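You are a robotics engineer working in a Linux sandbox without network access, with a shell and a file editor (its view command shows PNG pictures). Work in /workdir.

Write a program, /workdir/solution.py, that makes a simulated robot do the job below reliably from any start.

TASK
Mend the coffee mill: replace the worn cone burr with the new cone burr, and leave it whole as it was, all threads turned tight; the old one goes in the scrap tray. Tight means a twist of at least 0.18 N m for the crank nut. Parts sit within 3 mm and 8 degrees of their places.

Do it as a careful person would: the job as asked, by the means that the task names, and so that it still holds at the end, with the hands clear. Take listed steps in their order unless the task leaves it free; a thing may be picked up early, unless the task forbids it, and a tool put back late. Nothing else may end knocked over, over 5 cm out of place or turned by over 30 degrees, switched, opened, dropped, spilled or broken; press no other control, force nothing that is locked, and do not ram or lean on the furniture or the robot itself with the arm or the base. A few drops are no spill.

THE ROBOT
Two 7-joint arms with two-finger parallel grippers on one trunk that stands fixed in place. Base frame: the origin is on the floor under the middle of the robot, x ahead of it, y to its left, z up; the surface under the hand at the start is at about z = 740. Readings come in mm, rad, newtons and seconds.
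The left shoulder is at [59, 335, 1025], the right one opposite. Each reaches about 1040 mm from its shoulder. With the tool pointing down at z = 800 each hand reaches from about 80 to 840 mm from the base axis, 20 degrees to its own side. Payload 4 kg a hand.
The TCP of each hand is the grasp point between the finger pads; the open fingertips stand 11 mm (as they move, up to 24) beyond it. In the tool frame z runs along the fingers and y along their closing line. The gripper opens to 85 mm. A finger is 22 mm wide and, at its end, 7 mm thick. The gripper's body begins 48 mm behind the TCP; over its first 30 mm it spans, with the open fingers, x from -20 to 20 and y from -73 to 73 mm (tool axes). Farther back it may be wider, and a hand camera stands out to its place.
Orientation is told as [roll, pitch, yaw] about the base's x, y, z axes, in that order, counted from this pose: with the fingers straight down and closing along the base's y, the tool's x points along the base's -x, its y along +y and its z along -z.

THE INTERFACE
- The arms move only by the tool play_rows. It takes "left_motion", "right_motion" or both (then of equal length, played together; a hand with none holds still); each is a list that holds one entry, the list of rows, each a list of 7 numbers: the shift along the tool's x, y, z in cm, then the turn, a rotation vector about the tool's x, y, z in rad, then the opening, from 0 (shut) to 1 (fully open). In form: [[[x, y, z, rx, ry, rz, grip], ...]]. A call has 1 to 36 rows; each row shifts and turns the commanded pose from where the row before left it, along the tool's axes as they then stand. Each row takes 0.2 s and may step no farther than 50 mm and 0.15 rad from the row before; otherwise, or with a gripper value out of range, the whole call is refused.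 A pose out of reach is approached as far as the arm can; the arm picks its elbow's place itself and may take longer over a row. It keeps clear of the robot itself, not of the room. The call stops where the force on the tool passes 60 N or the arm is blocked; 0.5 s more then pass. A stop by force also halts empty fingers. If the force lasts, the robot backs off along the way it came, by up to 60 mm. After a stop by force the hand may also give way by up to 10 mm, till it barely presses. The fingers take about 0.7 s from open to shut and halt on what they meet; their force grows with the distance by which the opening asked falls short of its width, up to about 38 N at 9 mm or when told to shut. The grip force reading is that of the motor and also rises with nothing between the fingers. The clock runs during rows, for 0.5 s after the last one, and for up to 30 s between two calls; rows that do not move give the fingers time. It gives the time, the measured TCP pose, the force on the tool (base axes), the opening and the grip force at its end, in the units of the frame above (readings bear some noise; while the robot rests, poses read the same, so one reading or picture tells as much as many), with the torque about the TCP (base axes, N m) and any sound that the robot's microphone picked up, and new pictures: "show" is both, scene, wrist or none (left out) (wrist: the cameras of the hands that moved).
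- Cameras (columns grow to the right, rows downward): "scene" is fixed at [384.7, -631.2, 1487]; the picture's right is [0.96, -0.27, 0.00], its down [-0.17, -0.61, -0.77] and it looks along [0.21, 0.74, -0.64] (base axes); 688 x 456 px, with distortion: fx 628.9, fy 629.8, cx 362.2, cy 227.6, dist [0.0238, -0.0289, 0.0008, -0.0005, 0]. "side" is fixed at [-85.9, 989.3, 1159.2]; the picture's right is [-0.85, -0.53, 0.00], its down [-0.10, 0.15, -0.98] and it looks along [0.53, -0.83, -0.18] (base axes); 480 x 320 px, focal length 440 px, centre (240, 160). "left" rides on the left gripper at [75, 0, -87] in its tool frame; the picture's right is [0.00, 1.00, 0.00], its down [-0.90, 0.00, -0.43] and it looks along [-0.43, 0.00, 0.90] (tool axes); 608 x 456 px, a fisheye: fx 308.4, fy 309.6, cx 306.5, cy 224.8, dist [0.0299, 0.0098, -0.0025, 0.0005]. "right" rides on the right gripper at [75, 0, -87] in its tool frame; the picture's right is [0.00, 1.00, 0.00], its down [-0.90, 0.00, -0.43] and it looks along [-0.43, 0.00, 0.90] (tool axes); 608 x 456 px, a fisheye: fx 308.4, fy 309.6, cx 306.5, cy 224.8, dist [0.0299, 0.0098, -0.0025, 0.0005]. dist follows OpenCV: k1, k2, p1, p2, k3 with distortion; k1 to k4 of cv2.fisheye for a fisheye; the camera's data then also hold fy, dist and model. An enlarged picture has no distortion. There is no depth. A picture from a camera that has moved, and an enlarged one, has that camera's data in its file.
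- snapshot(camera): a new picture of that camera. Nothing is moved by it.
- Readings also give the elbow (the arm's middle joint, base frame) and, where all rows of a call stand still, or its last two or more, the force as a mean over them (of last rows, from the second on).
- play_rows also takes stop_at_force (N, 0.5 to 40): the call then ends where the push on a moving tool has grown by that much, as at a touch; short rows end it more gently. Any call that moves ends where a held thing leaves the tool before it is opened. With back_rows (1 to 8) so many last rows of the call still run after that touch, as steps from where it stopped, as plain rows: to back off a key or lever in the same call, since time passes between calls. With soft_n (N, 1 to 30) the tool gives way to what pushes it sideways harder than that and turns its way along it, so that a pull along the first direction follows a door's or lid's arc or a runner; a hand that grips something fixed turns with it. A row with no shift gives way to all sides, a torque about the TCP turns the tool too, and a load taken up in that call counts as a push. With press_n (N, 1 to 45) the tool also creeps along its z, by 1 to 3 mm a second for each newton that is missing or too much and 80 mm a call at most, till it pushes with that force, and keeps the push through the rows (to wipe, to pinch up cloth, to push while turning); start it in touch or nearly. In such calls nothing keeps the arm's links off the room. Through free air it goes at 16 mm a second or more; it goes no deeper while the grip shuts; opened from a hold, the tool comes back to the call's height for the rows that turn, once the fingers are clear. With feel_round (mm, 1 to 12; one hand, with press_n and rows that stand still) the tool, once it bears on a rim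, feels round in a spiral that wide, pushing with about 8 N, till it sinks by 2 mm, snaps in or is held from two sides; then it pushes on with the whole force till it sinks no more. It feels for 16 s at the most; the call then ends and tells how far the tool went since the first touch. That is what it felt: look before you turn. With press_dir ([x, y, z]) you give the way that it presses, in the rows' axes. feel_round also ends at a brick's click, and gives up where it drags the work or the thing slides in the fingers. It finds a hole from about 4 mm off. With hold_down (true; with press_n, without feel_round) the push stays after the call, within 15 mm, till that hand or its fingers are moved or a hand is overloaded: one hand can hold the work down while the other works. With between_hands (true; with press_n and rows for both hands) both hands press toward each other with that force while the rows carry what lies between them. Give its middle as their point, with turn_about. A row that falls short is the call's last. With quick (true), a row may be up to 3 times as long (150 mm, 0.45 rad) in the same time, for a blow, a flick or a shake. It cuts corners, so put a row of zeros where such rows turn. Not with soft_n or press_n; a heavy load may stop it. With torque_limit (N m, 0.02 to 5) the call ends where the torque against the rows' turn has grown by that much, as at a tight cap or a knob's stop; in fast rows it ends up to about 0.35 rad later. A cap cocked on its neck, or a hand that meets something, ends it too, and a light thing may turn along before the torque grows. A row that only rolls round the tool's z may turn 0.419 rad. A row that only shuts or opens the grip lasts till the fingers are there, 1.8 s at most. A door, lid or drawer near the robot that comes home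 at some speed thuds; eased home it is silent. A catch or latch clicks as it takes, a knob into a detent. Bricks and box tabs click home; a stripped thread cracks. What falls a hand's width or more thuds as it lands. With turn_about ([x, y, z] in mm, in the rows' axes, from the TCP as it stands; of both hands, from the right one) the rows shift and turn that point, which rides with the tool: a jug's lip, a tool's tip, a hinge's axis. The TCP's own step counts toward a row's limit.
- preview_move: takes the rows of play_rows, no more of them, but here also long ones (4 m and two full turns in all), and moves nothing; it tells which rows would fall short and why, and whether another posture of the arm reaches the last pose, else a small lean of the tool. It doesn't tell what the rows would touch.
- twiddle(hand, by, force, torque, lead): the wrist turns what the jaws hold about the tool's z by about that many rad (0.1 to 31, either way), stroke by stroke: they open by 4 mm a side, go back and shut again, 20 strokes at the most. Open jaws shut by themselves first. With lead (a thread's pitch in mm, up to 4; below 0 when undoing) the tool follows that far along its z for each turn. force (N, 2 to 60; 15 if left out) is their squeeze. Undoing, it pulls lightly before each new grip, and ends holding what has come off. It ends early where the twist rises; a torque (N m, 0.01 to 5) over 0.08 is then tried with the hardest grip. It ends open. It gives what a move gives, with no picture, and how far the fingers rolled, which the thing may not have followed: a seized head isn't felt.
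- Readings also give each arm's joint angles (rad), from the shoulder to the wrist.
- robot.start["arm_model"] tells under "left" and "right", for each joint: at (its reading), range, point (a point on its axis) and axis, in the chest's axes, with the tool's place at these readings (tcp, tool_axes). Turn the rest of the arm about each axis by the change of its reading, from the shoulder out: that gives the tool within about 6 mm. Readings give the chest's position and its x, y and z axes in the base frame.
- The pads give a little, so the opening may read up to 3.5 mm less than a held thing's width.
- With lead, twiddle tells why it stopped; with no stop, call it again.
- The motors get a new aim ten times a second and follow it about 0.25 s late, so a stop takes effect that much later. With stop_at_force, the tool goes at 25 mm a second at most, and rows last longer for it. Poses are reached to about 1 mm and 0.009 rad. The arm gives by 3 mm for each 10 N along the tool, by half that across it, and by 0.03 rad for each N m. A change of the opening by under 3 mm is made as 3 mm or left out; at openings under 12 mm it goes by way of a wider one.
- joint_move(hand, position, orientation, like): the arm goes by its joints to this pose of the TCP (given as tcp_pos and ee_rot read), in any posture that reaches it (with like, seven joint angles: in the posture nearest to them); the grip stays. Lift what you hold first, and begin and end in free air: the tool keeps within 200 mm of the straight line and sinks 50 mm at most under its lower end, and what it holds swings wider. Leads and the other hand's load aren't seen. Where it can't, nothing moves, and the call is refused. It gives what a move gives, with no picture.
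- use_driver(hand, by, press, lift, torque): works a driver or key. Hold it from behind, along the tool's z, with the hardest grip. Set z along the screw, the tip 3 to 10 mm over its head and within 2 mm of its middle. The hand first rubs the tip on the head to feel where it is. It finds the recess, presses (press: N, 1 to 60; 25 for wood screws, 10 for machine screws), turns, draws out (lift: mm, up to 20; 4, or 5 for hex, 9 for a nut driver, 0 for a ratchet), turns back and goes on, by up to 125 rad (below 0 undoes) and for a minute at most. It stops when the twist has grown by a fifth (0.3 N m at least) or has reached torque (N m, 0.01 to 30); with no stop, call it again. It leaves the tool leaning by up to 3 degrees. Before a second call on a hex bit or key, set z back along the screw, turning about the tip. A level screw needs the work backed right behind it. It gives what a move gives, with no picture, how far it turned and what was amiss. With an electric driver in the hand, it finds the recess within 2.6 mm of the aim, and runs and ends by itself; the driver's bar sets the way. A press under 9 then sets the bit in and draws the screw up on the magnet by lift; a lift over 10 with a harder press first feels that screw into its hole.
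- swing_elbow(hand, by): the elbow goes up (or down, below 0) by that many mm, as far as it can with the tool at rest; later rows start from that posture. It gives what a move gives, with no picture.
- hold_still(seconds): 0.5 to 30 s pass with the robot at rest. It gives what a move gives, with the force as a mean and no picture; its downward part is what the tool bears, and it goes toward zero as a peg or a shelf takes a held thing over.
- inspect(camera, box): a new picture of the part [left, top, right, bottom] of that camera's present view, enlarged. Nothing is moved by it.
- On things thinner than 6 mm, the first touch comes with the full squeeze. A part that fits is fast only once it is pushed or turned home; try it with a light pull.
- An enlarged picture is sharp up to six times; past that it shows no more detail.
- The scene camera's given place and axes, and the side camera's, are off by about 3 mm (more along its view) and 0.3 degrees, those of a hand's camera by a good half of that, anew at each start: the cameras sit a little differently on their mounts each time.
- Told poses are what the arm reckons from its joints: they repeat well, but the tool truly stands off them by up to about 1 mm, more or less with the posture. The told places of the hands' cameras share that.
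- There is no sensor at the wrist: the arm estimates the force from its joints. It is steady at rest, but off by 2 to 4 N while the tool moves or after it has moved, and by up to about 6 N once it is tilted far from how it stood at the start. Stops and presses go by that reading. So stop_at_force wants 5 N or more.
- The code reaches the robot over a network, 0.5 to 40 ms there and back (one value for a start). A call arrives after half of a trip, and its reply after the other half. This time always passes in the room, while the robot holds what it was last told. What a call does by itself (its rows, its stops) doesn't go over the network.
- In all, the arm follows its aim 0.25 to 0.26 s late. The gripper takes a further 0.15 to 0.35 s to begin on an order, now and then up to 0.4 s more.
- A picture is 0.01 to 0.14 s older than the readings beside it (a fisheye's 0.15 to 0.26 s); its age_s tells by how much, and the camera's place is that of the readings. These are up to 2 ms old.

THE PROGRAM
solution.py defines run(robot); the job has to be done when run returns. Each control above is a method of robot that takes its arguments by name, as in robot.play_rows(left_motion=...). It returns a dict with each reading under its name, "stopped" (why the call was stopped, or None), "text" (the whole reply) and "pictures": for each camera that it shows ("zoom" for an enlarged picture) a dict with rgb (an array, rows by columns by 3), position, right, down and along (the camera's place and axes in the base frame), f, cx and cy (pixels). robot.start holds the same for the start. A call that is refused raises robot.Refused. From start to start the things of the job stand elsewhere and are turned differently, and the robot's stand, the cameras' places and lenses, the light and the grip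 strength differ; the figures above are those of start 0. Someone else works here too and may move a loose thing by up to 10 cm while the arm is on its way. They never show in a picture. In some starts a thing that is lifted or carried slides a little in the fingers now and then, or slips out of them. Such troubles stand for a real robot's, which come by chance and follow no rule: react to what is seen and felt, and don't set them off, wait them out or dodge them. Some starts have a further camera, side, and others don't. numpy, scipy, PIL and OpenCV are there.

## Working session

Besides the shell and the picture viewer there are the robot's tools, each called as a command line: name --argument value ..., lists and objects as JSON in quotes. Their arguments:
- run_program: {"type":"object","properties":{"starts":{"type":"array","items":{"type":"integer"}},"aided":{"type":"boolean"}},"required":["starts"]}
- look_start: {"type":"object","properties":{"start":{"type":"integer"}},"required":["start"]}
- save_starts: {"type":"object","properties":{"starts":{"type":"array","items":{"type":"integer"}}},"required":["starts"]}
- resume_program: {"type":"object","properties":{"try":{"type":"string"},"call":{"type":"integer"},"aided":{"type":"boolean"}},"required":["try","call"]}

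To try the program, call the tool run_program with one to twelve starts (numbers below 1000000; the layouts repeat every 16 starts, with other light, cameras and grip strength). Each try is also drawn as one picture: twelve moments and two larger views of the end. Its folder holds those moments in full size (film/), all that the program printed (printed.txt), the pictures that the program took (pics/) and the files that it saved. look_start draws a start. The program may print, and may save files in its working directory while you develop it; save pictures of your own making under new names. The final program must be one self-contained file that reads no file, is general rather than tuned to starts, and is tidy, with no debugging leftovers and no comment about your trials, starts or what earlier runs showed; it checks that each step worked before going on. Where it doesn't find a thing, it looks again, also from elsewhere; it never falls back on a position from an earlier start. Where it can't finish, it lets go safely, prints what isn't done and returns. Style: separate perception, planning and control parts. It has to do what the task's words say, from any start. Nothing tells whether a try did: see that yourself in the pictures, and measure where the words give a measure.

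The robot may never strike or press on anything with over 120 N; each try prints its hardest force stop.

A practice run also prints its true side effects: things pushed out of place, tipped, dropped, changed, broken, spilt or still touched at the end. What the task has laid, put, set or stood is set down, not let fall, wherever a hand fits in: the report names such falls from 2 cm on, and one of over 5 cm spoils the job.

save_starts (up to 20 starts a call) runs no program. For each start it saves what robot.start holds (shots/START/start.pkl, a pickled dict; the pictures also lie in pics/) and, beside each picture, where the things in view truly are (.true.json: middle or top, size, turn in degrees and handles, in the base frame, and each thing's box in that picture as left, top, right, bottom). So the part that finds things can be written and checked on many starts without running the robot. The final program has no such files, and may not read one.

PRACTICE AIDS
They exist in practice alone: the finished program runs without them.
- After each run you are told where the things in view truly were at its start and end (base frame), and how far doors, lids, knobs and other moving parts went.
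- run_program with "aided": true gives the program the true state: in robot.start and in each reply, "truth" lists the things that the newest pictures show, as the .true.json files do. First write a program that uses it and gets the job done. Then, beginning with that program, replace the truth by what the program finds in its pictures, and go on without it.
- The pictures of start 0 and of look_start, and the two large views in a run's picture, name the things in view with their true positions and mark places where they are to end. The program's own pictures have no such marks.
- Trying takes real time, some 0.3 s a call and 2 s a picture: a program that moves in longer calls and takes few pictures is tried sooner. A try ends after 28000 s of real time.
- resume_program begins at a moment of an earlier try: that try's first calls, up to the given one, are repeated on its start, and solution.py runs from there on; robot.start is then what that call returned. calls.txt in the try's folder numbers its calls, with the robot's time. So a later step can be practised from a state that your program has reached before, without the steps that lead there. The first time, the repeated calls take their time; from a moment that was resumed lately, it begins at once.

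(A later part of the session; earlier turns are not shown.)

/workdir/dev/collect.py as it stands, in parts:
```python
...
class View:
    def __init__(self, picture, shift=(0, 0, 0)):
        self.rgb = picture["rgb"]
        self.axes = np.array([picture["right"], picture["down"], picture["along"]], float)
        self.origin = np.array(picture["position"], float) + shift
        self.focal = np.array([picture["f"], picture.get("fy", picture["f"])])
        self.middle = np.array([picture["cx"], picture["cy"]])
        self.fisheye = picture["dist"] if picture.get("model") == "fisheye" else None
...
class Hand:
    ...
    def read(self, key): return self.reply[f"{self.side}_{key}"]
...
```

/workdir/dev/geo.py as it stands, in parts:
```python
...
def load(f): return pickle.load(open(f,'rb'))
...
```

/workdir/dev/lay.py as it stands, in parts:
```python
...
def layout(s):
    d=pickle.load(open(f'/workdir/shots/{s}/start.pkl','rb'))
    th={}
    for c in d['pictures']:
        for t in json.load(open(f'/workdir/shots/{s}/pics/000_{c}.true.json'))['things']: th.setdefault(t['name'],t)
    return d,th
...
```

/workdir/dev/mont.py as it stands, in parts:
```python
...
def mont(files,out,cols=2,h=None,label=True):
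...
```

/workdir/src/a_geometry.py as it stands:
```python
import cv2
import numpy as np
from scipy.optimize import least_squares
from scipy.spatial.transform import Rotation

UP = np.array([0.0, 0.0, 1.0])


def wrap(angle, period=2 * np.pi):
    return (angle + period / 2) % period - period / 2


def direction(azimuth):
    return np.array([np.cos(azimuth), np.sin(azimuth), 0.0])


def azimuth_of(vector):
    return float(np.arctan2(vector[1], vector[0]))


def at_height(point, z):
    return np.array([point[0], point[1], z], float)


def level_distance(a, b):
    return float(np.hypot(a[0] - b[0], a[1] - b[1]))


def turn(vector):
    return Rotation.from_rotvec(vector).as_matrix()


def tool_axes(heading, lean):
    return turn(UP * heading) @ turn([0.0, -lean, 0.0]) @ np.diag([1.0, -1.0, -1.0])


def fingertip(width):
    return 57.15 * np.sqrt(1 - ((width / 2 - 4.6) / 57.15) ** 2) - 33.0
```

View /workdir/dev/m1.png

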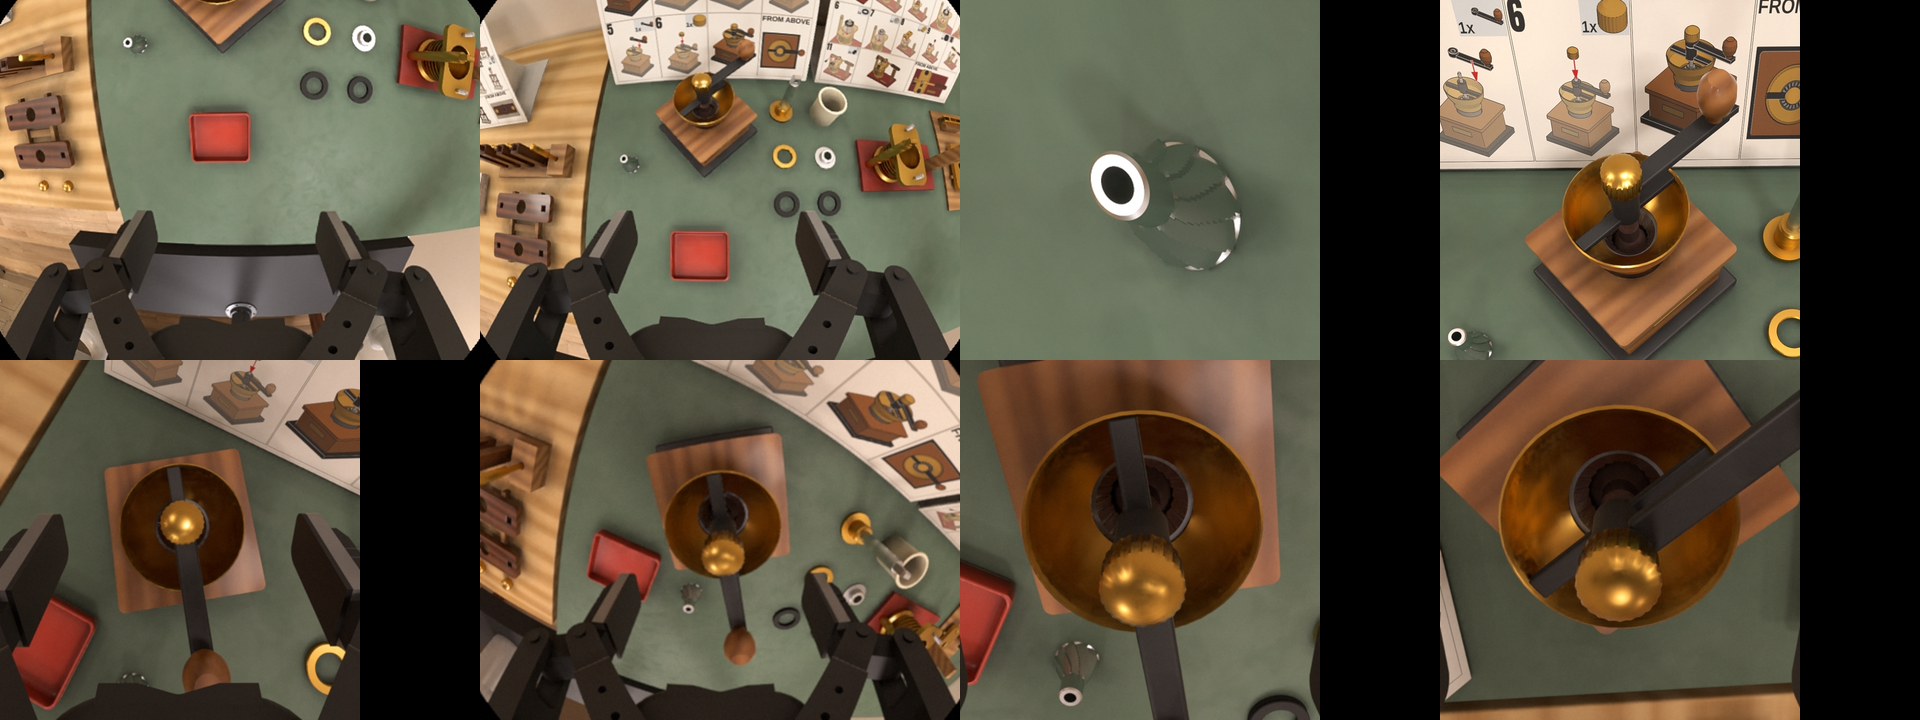

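```bash
cd /workdir; cat > src/b_edges.py <<'E'

class Pose:
    """Where a part stands: the middle of its foot, its turn about the vertical, its tilt (a rotation vector)."""

    def __init__(self, foot, yaw=0.0, tilt=(0.0, 0.0, 0.0), quality=0.0):
        self.foot, self.yaw, self.tilt = np.array(foot, float), yaw, np.array(tilt, float)
        self.quality = quality

    @property
    def axes(self):
        return turn(self.tilt) @ turn(UP * self.yaw)


class Outline:
    """The edges of a part as seen from above: circles (radius, height) and straight lines (two ends)."""

    def __init__(self, circles=(), lines=()):
        self.circles = circles
        points, tangents = [], []
        angles = np.linspace(0, 2 * np.pi, 120, endpoint=False)
        outward = np.stack([np.cos(angles), np.sin(angles), 0 * angles], -1)
        for radius, height in circles:
            points.append(outward * radius + UP * height)
            tangents.append(np.cross(UP, outward))
        for first, last in lines:
            along = np.subtract(last, first)
            points.append(np.linspace(first, last, 40))
            tangents.append(np.tile(along / np.linalg.norm(along), (40, 1)))
        self.points, self.tangents = np.concatenate(points), np.concatenate(tangents)

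    def placed(self, pose):
        axes = pose.axes
        return pose.foot + self.points @ axes.T, self.tangents @ axes.T


class View:
    """A picture with its camera model; shift corrects the camera's told place."""

    def __init__(self, picture, shift=0.0):
        self.rgb = picture["rgb"].astype(np.float32)
        self.smooth = cv2.GaussianBlur(self.rgb, (0, 0), 1.0)
        self.axes = np.array([picture["right"], picture["down"], picture["along"]], float)
        self.origin = np.array(picture["position"], float) + shift
        self.focal = np.array([picture["f"], picture.get("fy", picture["f"])])
        self.middle = np.array([picture["cx"], picture["cy"]])
        self.fisheye = picture["dist"] if picture.get("model") == "fisheye" else None

    def project(self, points):
        local = (np.asarray(points, float) - self.origin) @ self.axes.T
        if self.fisheye is None:
            return local[..., :2] / local[..., 2:] * self.focal + self.middle
        radius = np.maximum(np.hypot(local[..., 0], local[..., 1]), 1e-9)
        angle = np.arctan2(radius, local[..., 2])
        bent = angle * np.polyval([*self.fisheye[::-1], 1.0], angle ** 2)
        return local[..., :2] * (bent / radius)[..., None] * self.focal + self.middle

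    def pixel_size(self, point):
        return np.linalg.norm(point - self.origin) / self.focal[0]

    def sample(self, points, image=None, border=cv2.BORDER_REPLICATE):
        """The colours at a two-dimensional array of points."""
        pixels = self.project(points).astype(np.float32)
        image = self.smooth if image is None else image
        return cv2.remap(image, pixels[..., 0], pixels[..., 1], cv2.INTER_LINEAR, borderMode=border)

    def plan(self, centre, cells, cell):
        """A level plane through centre, 2 * cells + 1 cells wide; columns run along x, rows along y."""
        blur = 0.4 * cell / self.pixel_size(centre)
        image = cv2.GaussianBlur(self.rgb, (0, 0), blur) if blur > 0.5 else self.rgb
        return self.sample(level_grid(centre, cells, cell), image)


def level_grid(centre, cells, cell):
    steps = np.arange(-cells, cells + 1) * cell
    return np.stack(np.broadcast_arrays(centre[0] + steps[None, :], centre[1] + steps[:, None], centre[2]), -1)


def edge_directions(image):
    """Each pixel's edge direction as a doubled-angle vector, about 1 long on a clear edge."""
    image = cv2.GaussianBlur(image, (0, 0), 0.8)
    gx, gy = cv2.Sobel(image, cv2.CV_32F, 1, 0) / 8, cv2.Sobel(image, cv2.CV_32F, 0, 1) / 8
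    xx, yy, xy = (gx * gx).sum(-1), (gy * gy).sum(-1), (gx * gy).sum(-1)
    return np.stack([xx - yy, 2 * xy], -1) / (xx + yy + 9.0)[..., None]


def search_circles(view, outline, centre, reach, cell, count=1):
    """The best places, within reach of centre and level with it, for the foot of an upright round part."""
    span, total = int(round(reach / cell)), 0.0
    for radius, height in outline.circles:
        half = int(np.ceil(radius / cell)) + 2
        edges = edge_directions(view.plan(centre + UP * height, half + span, cell))
        y, x = np.mgrid[-half:half + 1, -half:half + 1]
        band = np.exp(-0.5 * ((np.hypot(x, y) - radius / cell) / 0.6) ** 2)
        doubled = 2 * np.arctan2(y, x)
        pattern = np.stack([np.cos(doubled), np.sin(doubled)], -1) * (band / band.sum())[..., None]
        total = total + cv2.matchTemplate(edges, pattern.astype(np.float32), cv2.TM_CCORR) / len(outline.circles)
    grid, found = level_grid(centre, span, cell), []
    for _ in range(count):
        best = np.unravel_index(total.argmax(), total.shape)
        found.append(Pose(grid[best], quality=float(total[best])))
        total[np.linalg.norm(grid - grid[best], axis=-1) < 8 * cell] = -1
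    return found


def search_yaw(view, outline, foot, yaws, cell=0.5):
    """The turn, among yaws, at which the outline's straight lines match the picture best."""
    cells = int(np.abs(outline.points[:, :2]).max() * 1.5 / cell)
    height = outline.points[:, 2].mean()
    edges = cv2.GaussianBlur(edge_directions(view.plan(foot + UP * height, cells, cell)), (0, 0), 1.0)
    scores = []
    for yaw in yaws:
        points, tangents = outline.placed(Pose((0, 0, 0), yaw))
        columns, rows = np.round(points[:, :2].T / cell).astype(int) + cells
        doubled = 2 * np.arctan2(tangents[:, 1], tangents[:, 0])
        scores.append(-np.mean(edges[rows, columns, 0] * np.cos(doubled) + edges[rows, columns, 1] * np.sin(doubled)))
    return Pose(foot, float(yaws[np.argmax(scores)]), quality=float(max(scores)))


def fit_outline(view, outline, pose, free="xy", windows=(0.9, 0.45, 0.3)):
    """Lays the outline onto the picture's edges. free names what may change: x, y, z, w (yaw), a and b (tilt).

    The quality is the share of the outline that lies on an edge."""
    chosen = ["xyzwab".index(letter) for letter in free]
    state = np.array([*pose.foot, pose.yaw, *pose.tilt[:2]])
    scale = max(1.0, view.pixel_size(pose.foot) / 0.2)

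    def pose_of(values):
        state[chosen] = values
        return Pose(state[:3], state[3], (state[4], state[5], 0.0))

    def misses(values, rays):
        points, tangents = outline.placed(pose_of(values))
        across = np.cross(rays, tangents)
        return ((points - view.origin) * across).sum(-1) / np.linalg.norm(across, axis=-1) / scale

    for window in windows:
        pose = pose_of(state[chosen])
        points, tangents = outline.placed(pose)
        normals = np.cross(tangents, pose.axes[:, 2])
        steps = np.linspace(-window, window, 25) * scale
        profiles = view.sample(points[:, None] + normals[:, None] * steps[None, :, None])
        slopes = np.linalg.norm(np.gradient(profiles, steps, axis=1), axis=-1)
        peaks = slopes.argmax(1)
        clear = (peaks > 0) & (peaks < len(steps) - 1) & (slopes.max(1) * view.pixel_size(pose.foot) > 1.5)
        if clear.sum() < 12:
            return pose
        rays = points + normals * steps[peaks][:, None] - view.origin
        result = least_squares(lambda values: misses(values, rays)[clear], state[chosen],
                               loss="cauchy", f_scale=window / 4, x_scale=np.array([1, 1, 1, 0.03, 0.03, 0.03])[chosen])
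        state[chosen] = result.x
    pose = pose_of(state[chosen])
    pose.quality = float((np.abs(result.fun) < 0.15).sum() / len(points))
    return pose

E
cat > dev/t1.py <<'E'
import pickle,sys,time
exec(open('src/a_geometry.py').read()+open('src/b_edges.py').read())
sys.path.insert(0,'dev'); from lay import layout
def peaks(s,g,n=3):
    i=[k for k in range(1,len(g)-1) if g[k]>g[k-1] and g[k]>=g[k+1]]; i=sorted(i,key=lambda k:-g[k])[:n]
    return ' '.join(f'{s[k]:.2f}({g[k]:.0f})' for k in sorted(i))
RIM=Outline([(45,39.5)])
for st in (1,3,4,6):
    S=pickle.load(open(f'runs/014_start{st}/shots.pkl','rb')); _,T=layout(st); m=np.array(T['coffee mill']['centre']); yaw=np.radians(T['coffee mill']['yaw'])
    print('--',st,m)
    for k in('topzz','topz','v0z','v1z','v2z'):
        v=View(S[k]); c=search_circles(v,RIM,at_height(m,826),6,0.4)[0]; p=fit_outline(v,RIM,c,'xyz'); q=fit_outline(v,RIM,c,'xy')
        s=np.arange(-3,3,0.05); out=[]
        P,Tn=RIM.placed(q); N=np.cross(Tn,UP)
        g=np.linalg.norm(np.gradient(v.sample(P[:,None]+N[:,None]*s[None,:,None]),s,axis=1),axis=-1)
        o=f'{k} {c.quality:.2f} {np.round(p.foot-at_height(m,826),2)} {p.quality:.2f} rim {peaks(s+45,np.median(g,0),2)}'
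        d=direction(yaw); n=np.cross(UP,d)
        def line(z,a,b,lo,hi,dd=d,nn=n):
            s=np.arange(lo,hi,0.05); P=at_height(q.foot,z)+np.linspace(a,b,30)[:,None,None]*dd+s[None,:,None]*nn
            return peaks(s,np.median(np.linalg.norm(np.gradient(v.sample(P),s,axis=1),axis=-1),0),4)
        print(o,'| arm',line(892,20,50,-10,10),'| bar',line(864,-40,-20,-9,9))
        if k=='topz': print('   plate',line(815,-45,45,50,70),'/',line(815,-45,45,-70,-50),'/',line(815,-45,45,50,70,n,d),'/',line(815,-45,45,-70,-50,n,d))
E
python3 dev/t1.py
```

```text
-- 1 [678. -29. 822.]
topzz 0.82 [-0.44 -1.43 -4.47] 0.95 rim 44.50(46) 44.80(47) | arm -7.80(50) -7.15(19) 5.80(40) 6.30(77) | bar -6.00(43) -5.60(53) 3.35(53) 4.10(45)
topz 0.77 [-0.51 -1.5  -4.46] 0.88 rim 44.60(52) 44.70(51) | arm 7.85(26) 8.00(28) 8.10(28) 8.25(25) | bar -4.35(34) -4.25(33) -4.10(33) 5.25(32)
   plate 62.65(30) 62.80(29) 62.90(29) 63.25(26) / -61.20(26) -61.05(27) -60.95(27) -60.80(27) / 61.05(24) 61.15(24) 61.30(24) 61.55(22) / -62.85(29) -62.75(30) -62.60(28) -62.50(31)
v0z 0.88 [-1.41 -1.24 -1.26] 0.67 rim 44.90(53) 45.25(60) | arm -5.95(120) 6.60(28) 6.70(29) 7.70(126) | bar -5.15(38) -4.65(31) -4.55(30) 5.40(56)
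v1z 0.86 [ 0.37  0.37 -1.72] 0.56 rim 45.05(67) 45.15(66) | arm -5.35(70) 6.65(23) 7.30(32) 7.65(29) | bar -5.60(31) -5.35(29) 3.75(28) 5.45(92)
v2z 0.84 [ 0.87 -2.46 -2.11] 0.72 rim 45.15(64) 45.30(64) | arm -9.50(31) 5.45(54) 5.80(56) 5.90(57) | bar -5.95(80) -5.75(73) -4.45(49) -4.30(50)
-- 3 [674.  25. 822.]
topzz 0.83 [ 2.92  1.83 -4.92] 0.94 rim 44.60(52) 44.85(59) | arm -7.35(98) -6.50(66) 5.25(61) 6.60(87) | bar -5.05(100) -4.45(21) 3.95(78) 4.65(50)
topz 0.79 [ 2.79  1.66 -4.37] 0.88 rim 44.70(57) 44.80(57) | arm -7.25(58) -7.10(59) -7.00(59) -6.85(57) | bar -5.30(69) -5.15(71) 4.10(53) 4.30(51)
   plate 61.10(27) 61.45(35) 61.70(37) 62.20(24) / -62.05(63) -61.85(65) -61.70(64) -61.40(45) / 60.45(34) 60.60(38) 60.80(41) 61.10(36) / -62.85(50) -62.60(54) -62.45(46) -62.10(33)
v0z 0.88 [2.3  2.52 0.04] 0.92 rim 44.95(93) 45.05(91) | arm -6.30(92) -5.65(82) 7.40(78) 7.80(66) | bar -3.45(33) -3.20(33) -3.00(33) 1.05(35)
v1z 0.81 [ 4.15 -1.75 -3.59] 0.81 rim 44.70(53) 44.80(53) | arm -9.60(90) -7.35(50) -6.40(51) 5.55(307) | bar -5.75(90) -4.10(96) -3.25(39) 5.65(41)
v2z 0.85 [-2.6  -1.39 -2.03] 0.52 rim 43.95(75) 44.90(78) | arm -5.65(55) -5.50(54) 8.10(45) 9.00(63) | bar -5.20(83) -4.15(9) 3.95(62) 5.60(29)
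-- 4 [658. -39. 822.]
topzz 0.88 [ 2.56  0.03 -2.76] 0.96 rim 44.75(92) 44.95(76) | arm -6.80(73) -6.15(30) 6.90(54) 7.25(103) | bar -4.80(46) -4.20(43) 4.70(59) 5.40(43)
topz 0.84 [ 2.58  0.14 -2.96] 0.88 rim 44.75(62) 44.85(62) | arm -7.00(37) -6.85(39) -6.70(36) 7.45(38) | bar -4.35(33) 4.60(38) 4.75(41) 4.90(40)
   plate 62.50(35) 62.60(34) 62.70(34) 63.15(23) / -61.90(39) -61.70(40) -61.55(39) -51.70(9) / 61.50(40) 61.65(38) 61.85(34) 63.95(2) / -64.35(6) -63.30(35) -62.90(42) -62.80(41)
v0z 0.87 [2.98 0.42 0.19] 0.93 rim 44.15(32) 45.10(87) | arm -5.45(91) 6.00(25) 6.90(57) 9.25(174) | bar -5.50(44) 3.95(18) 4.05(19) 5.70(48)
v1z 0.86 [ 0.58 -0.79 -2.56] 0.65 rim 44.05(44) 45.00(76) | arm -6.70(66) -6.00(10) 6.90(71) 7.35(124) | bar -8.80(13) -8.45(14) -8.10(14) -7.85(14)
v2z 0.82 [ 0.29  0.14 -3.19] 0.80 rim 43.95(78) 45.00(61) | arm -9.90(169) -7.90(51) -7.70(51) 5.25(75) | bar -5.95(90) -4.45(44) -3.40(16) 5.40(41)
-- 6 [676.  17. 822.]
topzz 0.83 [ 1.73 -0.4  -2.92] 0.66 rim 44.15(50) 44.70(38) | arm -6.70(67) -5.55(60) 5.90(83) 7.20(79) | bar -4.70(38) -4.30(44) 4.60(55) 5.20(30)
topz 0.78 [ 2.   -0.55 -4.04] 0.86 rim 44.00(48) 44.15(49) | arm -5.90(50) -5.80(50) -5.70(48) 5.80(52) | bar -4.70(36) -4.60(37) -4.35(34) 4.45(35)
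   plate 61.80(27) 61.95(28) 62.05(28) 62.15(27) / -61.55(40) -61.30(41) -61.10(37) -52.20(7) / 59.25(4) 60.35(39) 60.60(41) 60.75(41) / -63.05(42) -62.90(43) -62.80(42) -62.70(43)
v0z 0.80 [ 1.72  1.08 -0.54] 0.87 rim 44.00(40) 44.90(57) | arm -5.25(56) -4.60(32) 7.20(63) 8.00(24) | bar -5.30(34) 4.00(54) 4.80(11) 5.90(57)
v1z 0.78 [ 1.79 -0.92 -0.93] 0.75 rim 44.70(43) 44.80(42) | arm -7.45(43) -7.05(38) -6.75(43) 5.75(60) | bar -5.60(87) -4.05(39) -3.95(40) 5.00(24)
v2z 0.84 [-0.   0.1 -0.8] 0.78 rim 43.95(59) 44.85(65) | arm -6.70(115) -5.90(49) 5.65(64) 6.80(126) | bar -5.15(44) -4.85(46) -4.75(46) 5.10(38)
```

```bash
cd /workdir; cat > dev/t2.py <<'E'
import pickle,sys,time
exec(open('src/a_geometry.py').read()+open('src/b_edges.py').read())
sys.path.insert(0,'dev'); from lay import layout; from mont import mont
from PIL import Image
ims=[]
for st in (1,3,4):
    S=pickle.load(open(f'runs/014_start{st}/shots.pkl','rb')); p=S['far']; v=View(p)
    print(np.round(p['tool'].T@(v.origin-p['tcp']),2))
    y,z=np.meshgrid(np.arange(-70,70,0.1),np.arange(25,-45,-0.1))
    P=p['tcp']+np.stack([11+0*y,y,z],-1)@p['tool'].T
    im=np.clip(v.sample(P,v.rgb)*1.8,0,255).astype(np.uint8).copy()
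    for k in range(-70,71,10): cv2.line(im,((k+70)*10,0),((k+70)*10,12),(255,255,0)); cv2.putText(im,str(k),((k+70)*10,25),0,0.4,(255,255,0))
    for k in range(20,-45,-10): cv2.line(im,(690,(25-k)*10),(710,(25-k)*10),(255,255,0)); cv2.putText(im,str(k),(715,(25-k)*10),0,0.4,(255,255,0))
    ims.append(im)
mont(ims[:2],'dev/m1.png',1,600)
E
python3 dev/t2.py
```

```text
[ 7.390e+01  4.000e-02 -8.646e+01]
[ 75.65  -0.9  -87.48]
[ 74.38   0.39 -85.56]
```

View /workdir/dev/m1.png

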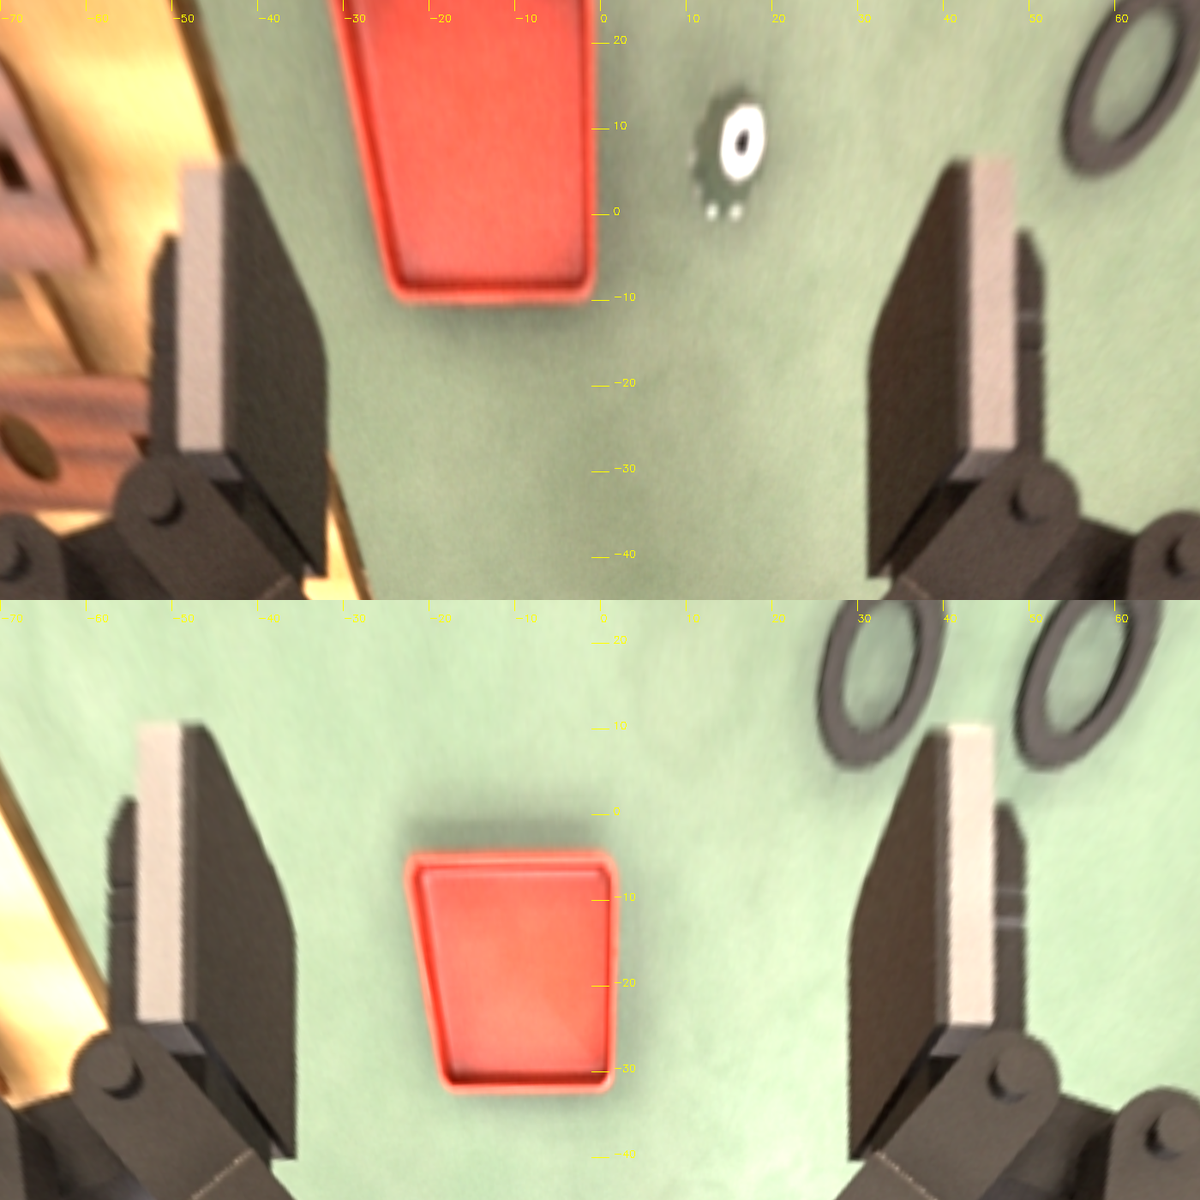

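```bash
cd /workdir; python3 - <<'E'
s=open('src/b_edges.py').read()
i=s.index('def search_yaw'); j=s.index('def fit_outline')
s=s[:i]+'''def search_poses(view, outline, poses, slack):
    """The one of poses at which the outline lies best on the picture's edges, give or take slack mm."""
    points, tangents = (np.array(item) for item in zip(*(outline.placed(pose) for pose in poses)))
    pixels = max(slack / view.pixel_size(points.mean((0, 1))), 1.0)
    edges = edge_directions(cv2.GaussianBlur(view.rgb, (0, 0), 0.6 * pixels), 3.0 / pixels)
    run = view.project(points + 0.1 * tangents) - view.project(points)
    doubled = 2 * np.arctan2(run[..., 1], run[..., 0])
    seen = view.sample(points, edges, cv2.BORDER_CONSTANT)
    scores = -(seen[..., 0] * np.cos(doubled) + seen[..., 1] * np.sin(doubled)).mean(1)
    best = poses[int(scores.argmax())]
    return Pose(best.foot, best.yaw, best.tilt, float(scores.max()))


'''+s[j:]
s=s.replace('def edge_directions(image):','def edge_directions(image, faint=3.0):').replace('(xx + yy + 9.0)','(xx + yy + faint ** 2)')
s=s.replace('''        normals = np.cross(tangents, pose.axes[:, 2])
''','''        normals = np.cross(tangents, view.origin - points)
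        normals /= np.linalg.norm(normals, axis=-1, keepdims=True)
''')
open('src/b_edges.py','w').write(s)
E
cat > dev/t3.py <<'E'
import pickle,sys,time,itertools
exec(open('src/a_geometry.py').read()+open('src/b_edges.py').read())
sys.path.insert(0,'dev'); from lay import layout
def toolview(p,tcp,A):
    v=View(p); v.origin=A.T@(v.origin-tcp); v.axes=v.axes@A; return v
V=[]
for st in range(16):
    d,_=layout(st)
    for h in('left','right'):
        A=Rotation.from_euler('xyz',d[h+'_ee_rot']).as_matrix()@np.diag([-1.,1,-1])
        V.append(toolview(d['pictures'][h],np.array(d[h+'_tcp_pos']),A))
par=np.array([42.6,8.8,44.5,49.8,-26,9.3])
def model(p):
    L=[]
    for s in(1,-1):
        L+=[((-11,s*p[0],-24),(-11,s*p[0],5)),((-8,s*42.6,p[1]),(8,s*42.6,p[1])),((11,s*p[2],-24),(11,s*p[2],7)),((11,s*p[3],-24),(11,s*p[3],-2)),((11,s*45.3,p[4]),(11,s*49,p[4])),((11,s*44,p[5]),(11,s*49,p[5]))]
    return Outline(lines=L)
g=np.arange(-6,6.1,1.0); cands=[Pose(c) for c in itertools.product(g,g,g)]
t=time.time(); P=[search_poses(v,model(par),cands,0.6) for v in V]; print('t',(time.time()-t)/32,np.round([p.quality for p in P],2))
for it in range(5):
    M=model(par); P=[fit_outline(v,M,p,'xyz',(0.5,0.4)) for v,p in zip(V,P)]
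    R=[]
    for v,p in zip(V,P):
        pts,tn=M.placed(p); s=np.linspace(-1,1,41); r=[]
        for k in range(12):
            ax=np.zeros(3); ax[[1,2,1,1,2,2][k%6]]=1 if (k<6 or k%6 in(1,4,5)) else -1
            gr=np.linalg.norm(np.gradient(v.sample(pts[40*k:40*k+40,None]+s[None,:,None]*ax).mean(0),axis=0),axis=-1); r.append(s[gr.argmax()])
        R.append(r)
    R=np.array(R); par=par+np.median(np.vstack([R[:,:6],R[:,6:]]),0)
    F=np.array([p.foot for p in P]); print(np.round(par,2),'mean',np.round(F.mean(0),2),'sd',np.round(F.std(0),2),'q',np.round(np.min([p.quality for p in P]),2),np.round(np.mean([p.quality for p in P]),2),np.round(R.std(0),2))
E
python3 dev/t3.py
```

```text
t 0.28281035274267197 [0.8  0.83 0.82 0.77 0.81 0.84 0.83 0.81 0.74 0.73 0.81 0.84 0.79 0.82
 0.84 0.86 0.84 0.89 0.79 0.81 0.88 0.79 0.82 0.84 0.86 0.78 0.74 0.89
 0.85 0.75 0.83 0.81]
[ 43.05   9.8   44.55  49.75 -25.95   8.65] mean [-0.26 -0.61  0.6 ] sd [1.73 1.05 2.17] q 0.52 0.58 [0.07 0.06 0.06 0.06 0.18 0.5  0.09 0.04 0.05 0.06 0.21 0.38]
[ 43.05  10.6   44.6   49.8  -26.     8.55] mean [-0.33 -0.62  0.77] sd [1.73 1.05 2.16] q 0.68 0.79 [0.07 0.18 0.05 0.06 0.15 0.34 0.09 0.26 0.06 0.05 0.23 0.44]
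[ 43.05  10.65  44.6   49.8  -26.     8.5 ] mean [-0.35 -0.63  0.76] sd [1.73 1.06 2.18] q 0.71 0.88 [0.07 0.34 0.05 0.06 0.18 0.33 0.08 0.27 0.07 0.05 0.2  0.45]
[ 43.05  10.65  44.6   49.8  -26.02   8.5 ] mean [-0.34 -0.63  0.76] sd [1.72 1.06 2.19] q 0.69 0.88 [0.06 0.42 0.05 0.05 0.21 0.34 0.08 0.28 0.06 0.04 0.19 0.44]
[ 43.08  10.65  44.6   49.8  -26.02   8.45] mean [-0.35 -0.63  0.77] sd [1.73 1.06 2.19] q 0.72 0.88 [0.06 0.4  0.05 0.05 0.19 0.36 0.07 0.25 0.05 0.04 0.2  0.47]
```

```bash
cd /workdir; cat > dev/t4.py <<'E'
import pickle,sys,time,itertools
exec(open('src/a_geometry.py').read()+open('src/b_edges.py').read())
sys.path.insert(0,'dev'); from lay import layout; from mont import mont
def toolview(p,tcp,A):
    v=View(p); v.origin=A.T@(v.origin-tcp); v.axes=v.axes@A; return v
def model(p):
    L=[]
    for s in(1,-1):
        L+=[((-11,s*p[0],-24),(-11,s*p[0],5)),((-7,s*42.6,p[1]),(5,s*42.6,p[1])),((11,s*p[2],-24),(11,s*p[2],5)),((11,s*p[3],-24),(11,s*p[3],-2)),((11,s*45.3,p[4]),(11,s*49,p[4]))]
    return Outline(lines=L)
M=model([43.05,10.65,44.6,49.8,-26])
g=np.arange(-6,6.1,1.0); cands=[Pose(c) for c in itertools.product(g,g,g)]
ims=[]
for st in range(1,8):
    S=pickle.load(open(f'runs/014_start{st}/shots.pkl','rb')); o=[]
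    for k in('near','far','top','topz','v0'):
        p=S[k]; v=toolview(p,p['tcp'],p['tool']); q=fit_outline(v,M,search_poses(v,M,cands,0.6),'xyz',(0.5,0.4,0.3)); o.append(f'{k} {np.round(q.foot,2)} {q.quality:.2f}')
        if k=='topz' and st in(3,4):
            im=np.clip(cv2.resize(v.rgb,None,fx=2,fy=2,interpolation=cv2.INTER_CUBIC)*2,0,255).astype(np.uint8)
            for u in v.project(M.placed(q)[0][::3]): cv2.circle(im,tuple(np.round(u*2+0.5).astype(int)),1,(255,0,0),-1)
            ims.append(im[450:950,:400])
    print(st,' | '.join(o))
mont(ims,'dev/m1.png',2,500)
E
python3 dev/t4.py
```

```text
1 near [-0.38 -0.91  0.22] 0.93 | far [-1.24 -0.48 -0.29] 0.97 | top [-1.12 -0.88 -0.31] 0.97 | topz [-1.36 -0.76 -0.24] 0.94 | v0 [-0.47 -1.09  0.15] 0.94
2 near [-0.14 -1.57  1.8 ] 0.95 | far [ 0.14 -1.65  1.57] 0.98 | top [ 0.05 -1.6   1.35] 0.99 | topz [-0.15 -1.37  1.21] 0.94 | v0 [-0.35 -1.27  1.92] 0.95
3 near [-0.24 -3.99  1.2 ] 0.97 | far [ 0.23 -4.03  1.48] 0.98 | top [-0.04 -4.2   1.68] 0.99 | topz [-0.18 -4.02  1.78] 0.85 | v0 [-0.26 -3.89  0.98] 0.96
4 near [2.15 0.16 0.76] 0.97 | far [1.04 0.35 0.78] 0.99 | top [0.93 0.58 0.53] 0.98 | topz [0.74 0.74 0.74] 0.93 | v0 [1.94 0.39 0.9 ] 0.98
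5 near [ 2.27 -2.47  1.49] 0.96 | far [ 2.04 -2.4   2.26] 0.97 | top [ 1.97 -3.08  2.26] 0.97 | topz [ 1.81 -2.91  2.36] 0.87 | v0 [ 1.76 -3.07  1.4 ] 0.98
6 near [ 0.93 -0.54  0.9 ] 0.94 | far [ 0.93 -0.64  1.56] 0.93 | top [ 0.94 -1.1   1.81] 0.94 | topz [ 0.78 -0.93  2.07] 0.82 | v0 [ 1.03 -1.4   0.82] 0.94
7 near [-4.22 -1.77  3.34] 0.92 | far [-5.19 -1.51  2.95] 0.96 | top [-5.61 -1.59  3.05] 0.95 | topz [-5.78 -1.42  3.2 ] 0.88 | v0 [-4.31 -1.94  3.25] 0.97
```

View /workdir/dev/m1.png

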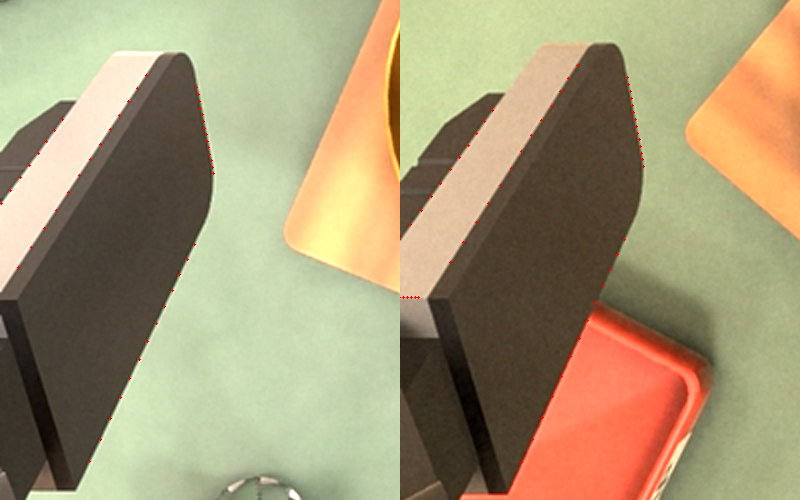

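```bash
cd /workdir; cat >> dev/t4.py <<'E'
print()
for st in (1,4,7):
    S=pickle.load(open(f'runs/014_start{st}/shots.pkl','rb'))
    for k in('near','far','top','v0','v1','v2'):
        p=S[k]; v=toolview(p,p['tcp'],p['tool']); q=fit_outline(v,M,search_poses(v,M,cands,0.6),'xyz',(0.5,0.4,0.3))
        nom=np.array([[0,1,0],[-0.9029,0,-0.4299],[-0.4299,0,0.9029]])
        print(st,k,np.round(v.origin,2),np.round(Rotation.from_matrix(v.axes.T@nom).as_rotvec()*1000,1),'cam rel pads',np.round(v.origin-q.foot,2),'pix',np.round(v.project(q.foot+[0,0,0]),2))
E
python3 dev/t4.py | tail -18
```

```text
1 near [ 74.74  -0.31 -86.03] [ 0.2 -0.4  0.5] cam rel pads [ 75.13   0.61 -86.25] pix [304.99 309.16]
1 far [ 7.390e+01  4.000e-02 -8.646e+01] [-1.3 -1.1  0.8] cam rel pads [ 75.14   0.52 -86.16] pix [304.93 309.11]
1 top [ 74.04  -0.28 -86.46] [-0.1 -0.9  0.7] cam rel pads [ 75.15   0.6  -86.15] pix [304.98 309.24]
1 v0 [ 74.65  -0.51 -86.1 ] [-1.  -0.4  1.2] cam rel pads [ 75.13   0.59 -86.25] pix [304.89 309.17]
1 v1 [ 74.78   0.54 -85.9 ] [-0.9 -1.2  1.4] cam rel pads [ 75.17   0.63 -86.19] pix [304.84 309.09]
1 v2 [ 7.554e+01  4.000e-02 -8.630e+01] [1.9 0.1 1.7] cam rel pads [ 75.05   0.84 -86.19] pix [304.99 309.25]
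4 near [ 75.47   0.13 -85.68] [ 1.1  0.2 -1.7] cam rel pads [ 7.333e+01 -3.000e-02 -8.644e+01] pix [306.52 305.27]
4 far [ 74.38   0.39 -85.56] [ 0.4 -0.2 -0.5] cam rel pads [ 7.334e+01  4.000e-02 -8.634e+01] pix [306.39 305.35]
4 top [ 74.25   0.55 -85.77] [ 0.6 -0.2 -1.1] cam rel pads [ 7.332e+01 -4.000e-02 -8.630e+01] pix [306.51 305.35]
4 v0 [ 75.32   0.47 -85.47] [ 0.6 -0.6 -0.3] cam rel pads [ 7.338e+01  8.000e-02 -8.638e+01] pix [306.39 305.22]
4 v1 [ 75.37  -0.42 -85.95] [ 0.8 -0.8 -1.5] cam rel pads [ 7.337e+01 -2.000e-02 -8.634e+01] pix [306.46 305.23]
4 v2 [ 7.446e+01 -2.000e-02 -8.550e+01] [ 0.2  0.7 -1.7] cam rel pads [ 7.326e+01 -8.000e-02 -8.641e+01] pix [306.45 305.32]
7 near [ 75.17   0.39 -85.48] [ 0.5 -0.6 -0.3] cam rel pads [ 79.39   2.16 -88.82] pix [300.87 313.07]
7 far [ 74.29   0.71 -85.87] [-0.5 -1.8  1.1] cam rel pads [ 79.48   2.22 -88.81] pix [300.8  312.88]
7 top [ 73.8    0.7  -85.76] [ 0.4 -0.8  0.9] cam rel pads [ 79.41   2.29 -88.8 ] pix [300.75 313.06]
7 v0 [ 75.15   0.21 -85.43] [-0.8 -1.8  0.5] cam rel pads [ 79.46   2.14 -88.68] pix [300.77 313.08]
7 v1 [ 75.29  -0.13 -85.78] [-0.1 -0.9  1.3] cam rel pads [ 79.38   2.28 -88.82] pix [300.76 312.98]
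7 v2 [ 7.477e+01  4.000e-02 -8.555e+01] [ 0.7 -0.4  0.4] cam rel pads [ 79.37   2.24 -88.83] pix [300.87 313.07]
```

```bash
cd /workdir; cat > dev/t5.py <<'E'
import pickle,sys,time,itertools
exec(open('src/a_geometry.py').read()+open('src/b_edges.py').read())
sys.path.insert(0,'dev'); from lay import layout; from mont import mont
np.set_printoptions(suppress=True)
def toolview(p,tcp,A):
    v=View(p); v.origin=A.T@(v.origin-tcp); v.axes=v.axes@A; return v
L=[]
for s in(1,-1): L+=[((-11,s*43.05,-24),(-11,s*43.05,5)),((-7,s*42.6,10.65),(5,s*42.6,10.65)),((11,s*44.6,-24),(11,s*44.6,5)),((11,s*49.8,-24),(11,s*49.8,-2)),((11,s*45.3,-26),(11,s*49,-26))]
M=Outline(lines=L)
g=np.arange(-6,6.1,1.0); cands=[Pose(c) for c in itertools.product(g,g,g)]
def load(st):
    S=pickle.load(open(f'runs/014_start{st}/shots.pkl','rb')); p=S['far']; v=toolview(p,p['tcp'],p['tool'])
    mount=v.origin-fit_outline(v,M,search_poses(v,M,cands,0.6),'xyz',(0.5,0.4,0.3)).foot; V={}
    for k,p in S.items(): V[k]=View(p); V[k].origin=p['tcp']+p['tool']@mount
    return S,V,mount
if __name__=='__main__':
  RIM=Outline([(44.9,39.6),(44.0,40)]); CONE=Outline([(4.33,40),(7.0,40)])
  for st in range(1,8):
    S,V,mount=load(st); _,T=layout(st); m=at_height(T['coffee mill']['centre'],826); b=at_height(T['cone burr']['centre'],740)
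    F={k:fit_outline(V[k],RIM,search_circles(V[k],RIM,m,5,0.4)[0],'xy',(0.45,0.3)) for k in('topzz','v0z','v1z','v2z','mill')}
    c=np.mean([F[k].foot for k in('v0z','v1z','v2z')],0)
    B=fit_outline(V['burr'],CONE,search_circles(V['burr'],CONE,b,6,0.3)[0],'xy')
    print(st,np.round(mount,1),'mean-truth',np.round(c-m,2)[:2],*[f"{k} {np.round((S[k]['tool'].T@(F[k].foot-c))[:2],2)} {F[k].quality:.2f}" for k in F],'burr',np.round(B.foot-b,1)[:2],round(B.quality,2))
E
python3 dev/t5.py
```

```text
1 [ 75.1   0.5 -86.2] mean-truth [ 0.14 -1.27] topzz [0.19 0.79] 0.41 v0z [-0.59  0.44] 0.39 v1z [-0.64  0.11] 0.35 v2z [-0.33  0.23] 0.42 mill [1.6  0.56] 0.49 burr [ 0.9 -0.8] 1.0
2 [ 74.5   0.9 -89.6] mean-truth [-0.56  0.58] topzz [0.25 0.1 ] 0.47 v0z [-0.57  0.13] 0.44 v1z [-0.26 -0.19] 0.56 v2z [-0.13  0.24] 0.47 mill [ 0.91 -0.18] 0.56 burr [0.4 0.4] 1.0
3 [ 75.4   3.1 -89. ] mean-truth [ 0.04 -1.16] topzz [-0.13  0.36] 0.41 v0z [-0.62 -0.19] 0.35 v1z [-0.29  0.26] 0.42 v2z [-0.85  0.32] 0.38 mill [0.89 0.39] 0.53 burr [ 1.5 -1.3] 1.0
4 [ 73.3   0.  -86.3] mean-truth [-0.   -0.39] topzz [ 0.73 -0.03] 0.49 v0z [-0.32  0.08] 0.37 v1z [-0.1 -0.1] 0.49 v2z [-0.05  0.18] 0.36 mill [ 1.22 -0.15] 0.47 burr [ 0.2 -0.3] 1.0
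5 [ 73.9   2.1 -89.4] mean-truth [-0.35  0.51] topzz [0.47 1.42] 0.52 v0z [-0.2   0.41] 0.45 v1z [0.05 0.25] 0.43 v2z [0.07 0.54] 0.68 mill [2.51 1.  ] 0.43 burr [ 1.7 -1.6] 1.0
6 [ 75.2   0.8 -88.9] mean-truth [-0.11  0.06] topzz [0.17 0.35] 0.65 v0z [ 0.07 -0.52] 0.62 v1z [-0.36  0.19] 0.50 v2z [-0.76 -0.54] 0.38 mill [ 1.02 -0.47] 0.52 burr [1.2 0.2] 1.0
7 [ 79.5   2.2 -88.8] mean-truth [ 0.22 -0.06] topzz [ 0.08 -0.46] 0.42 v0z [-0.79  0.55] 0.39 v1z [-0.69 -0.13] 0.35 v2z [-0.16  0.29] 0.50 mill [ 1.08 -0.38] 0.50 burr [0.  0.8] 1.0
```

```bash
cd /workdir; cat > dev/t6.py <<'E'
exec(open('dev/t5.py').read().split("if __name__")[0])
RIM=Outline([(44.9,39.6)]); ims=[]
for st,k in((3,'topzz'),(4,'topzz'),(6,'topzz'),(3,'v0z'),(4,'v0z'),(6,'v1z')):
    S,V,mount=load(st); _,T=layout(st); m=at_height(T['coffee mill']['centre'],826)
    c=np.mean([fit_outline(V[j],RIM,search_circles(V[j],RIM,m,5,0.4)[0],'xy').foot for j in('v0z','v1z','v2z')],0)
    h=azimuth_of(S[k]['tool'][:,0]); a=h+np.linspace(-np.pi,np.pi,1400); r=np.arange(48,41,-0.05)
    P=at_height(c,865.6)+r[:,None,None]*np.stack([np.cos(a),np.sin(a),0*a],-1)[None]
    im=np.clip(V[k].sample(P,V[k].rgb)*1.4,0,255).astype(np.uint8).copy()
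    for rr in(44,45,46): im[int(round((48-rr)/0.05)),::10]=(0,255,255)
    ims.append(im)
mont(ims,'dev/m1.png',1)
E
python3 dev/t6.py
```

```text
(no output)
```

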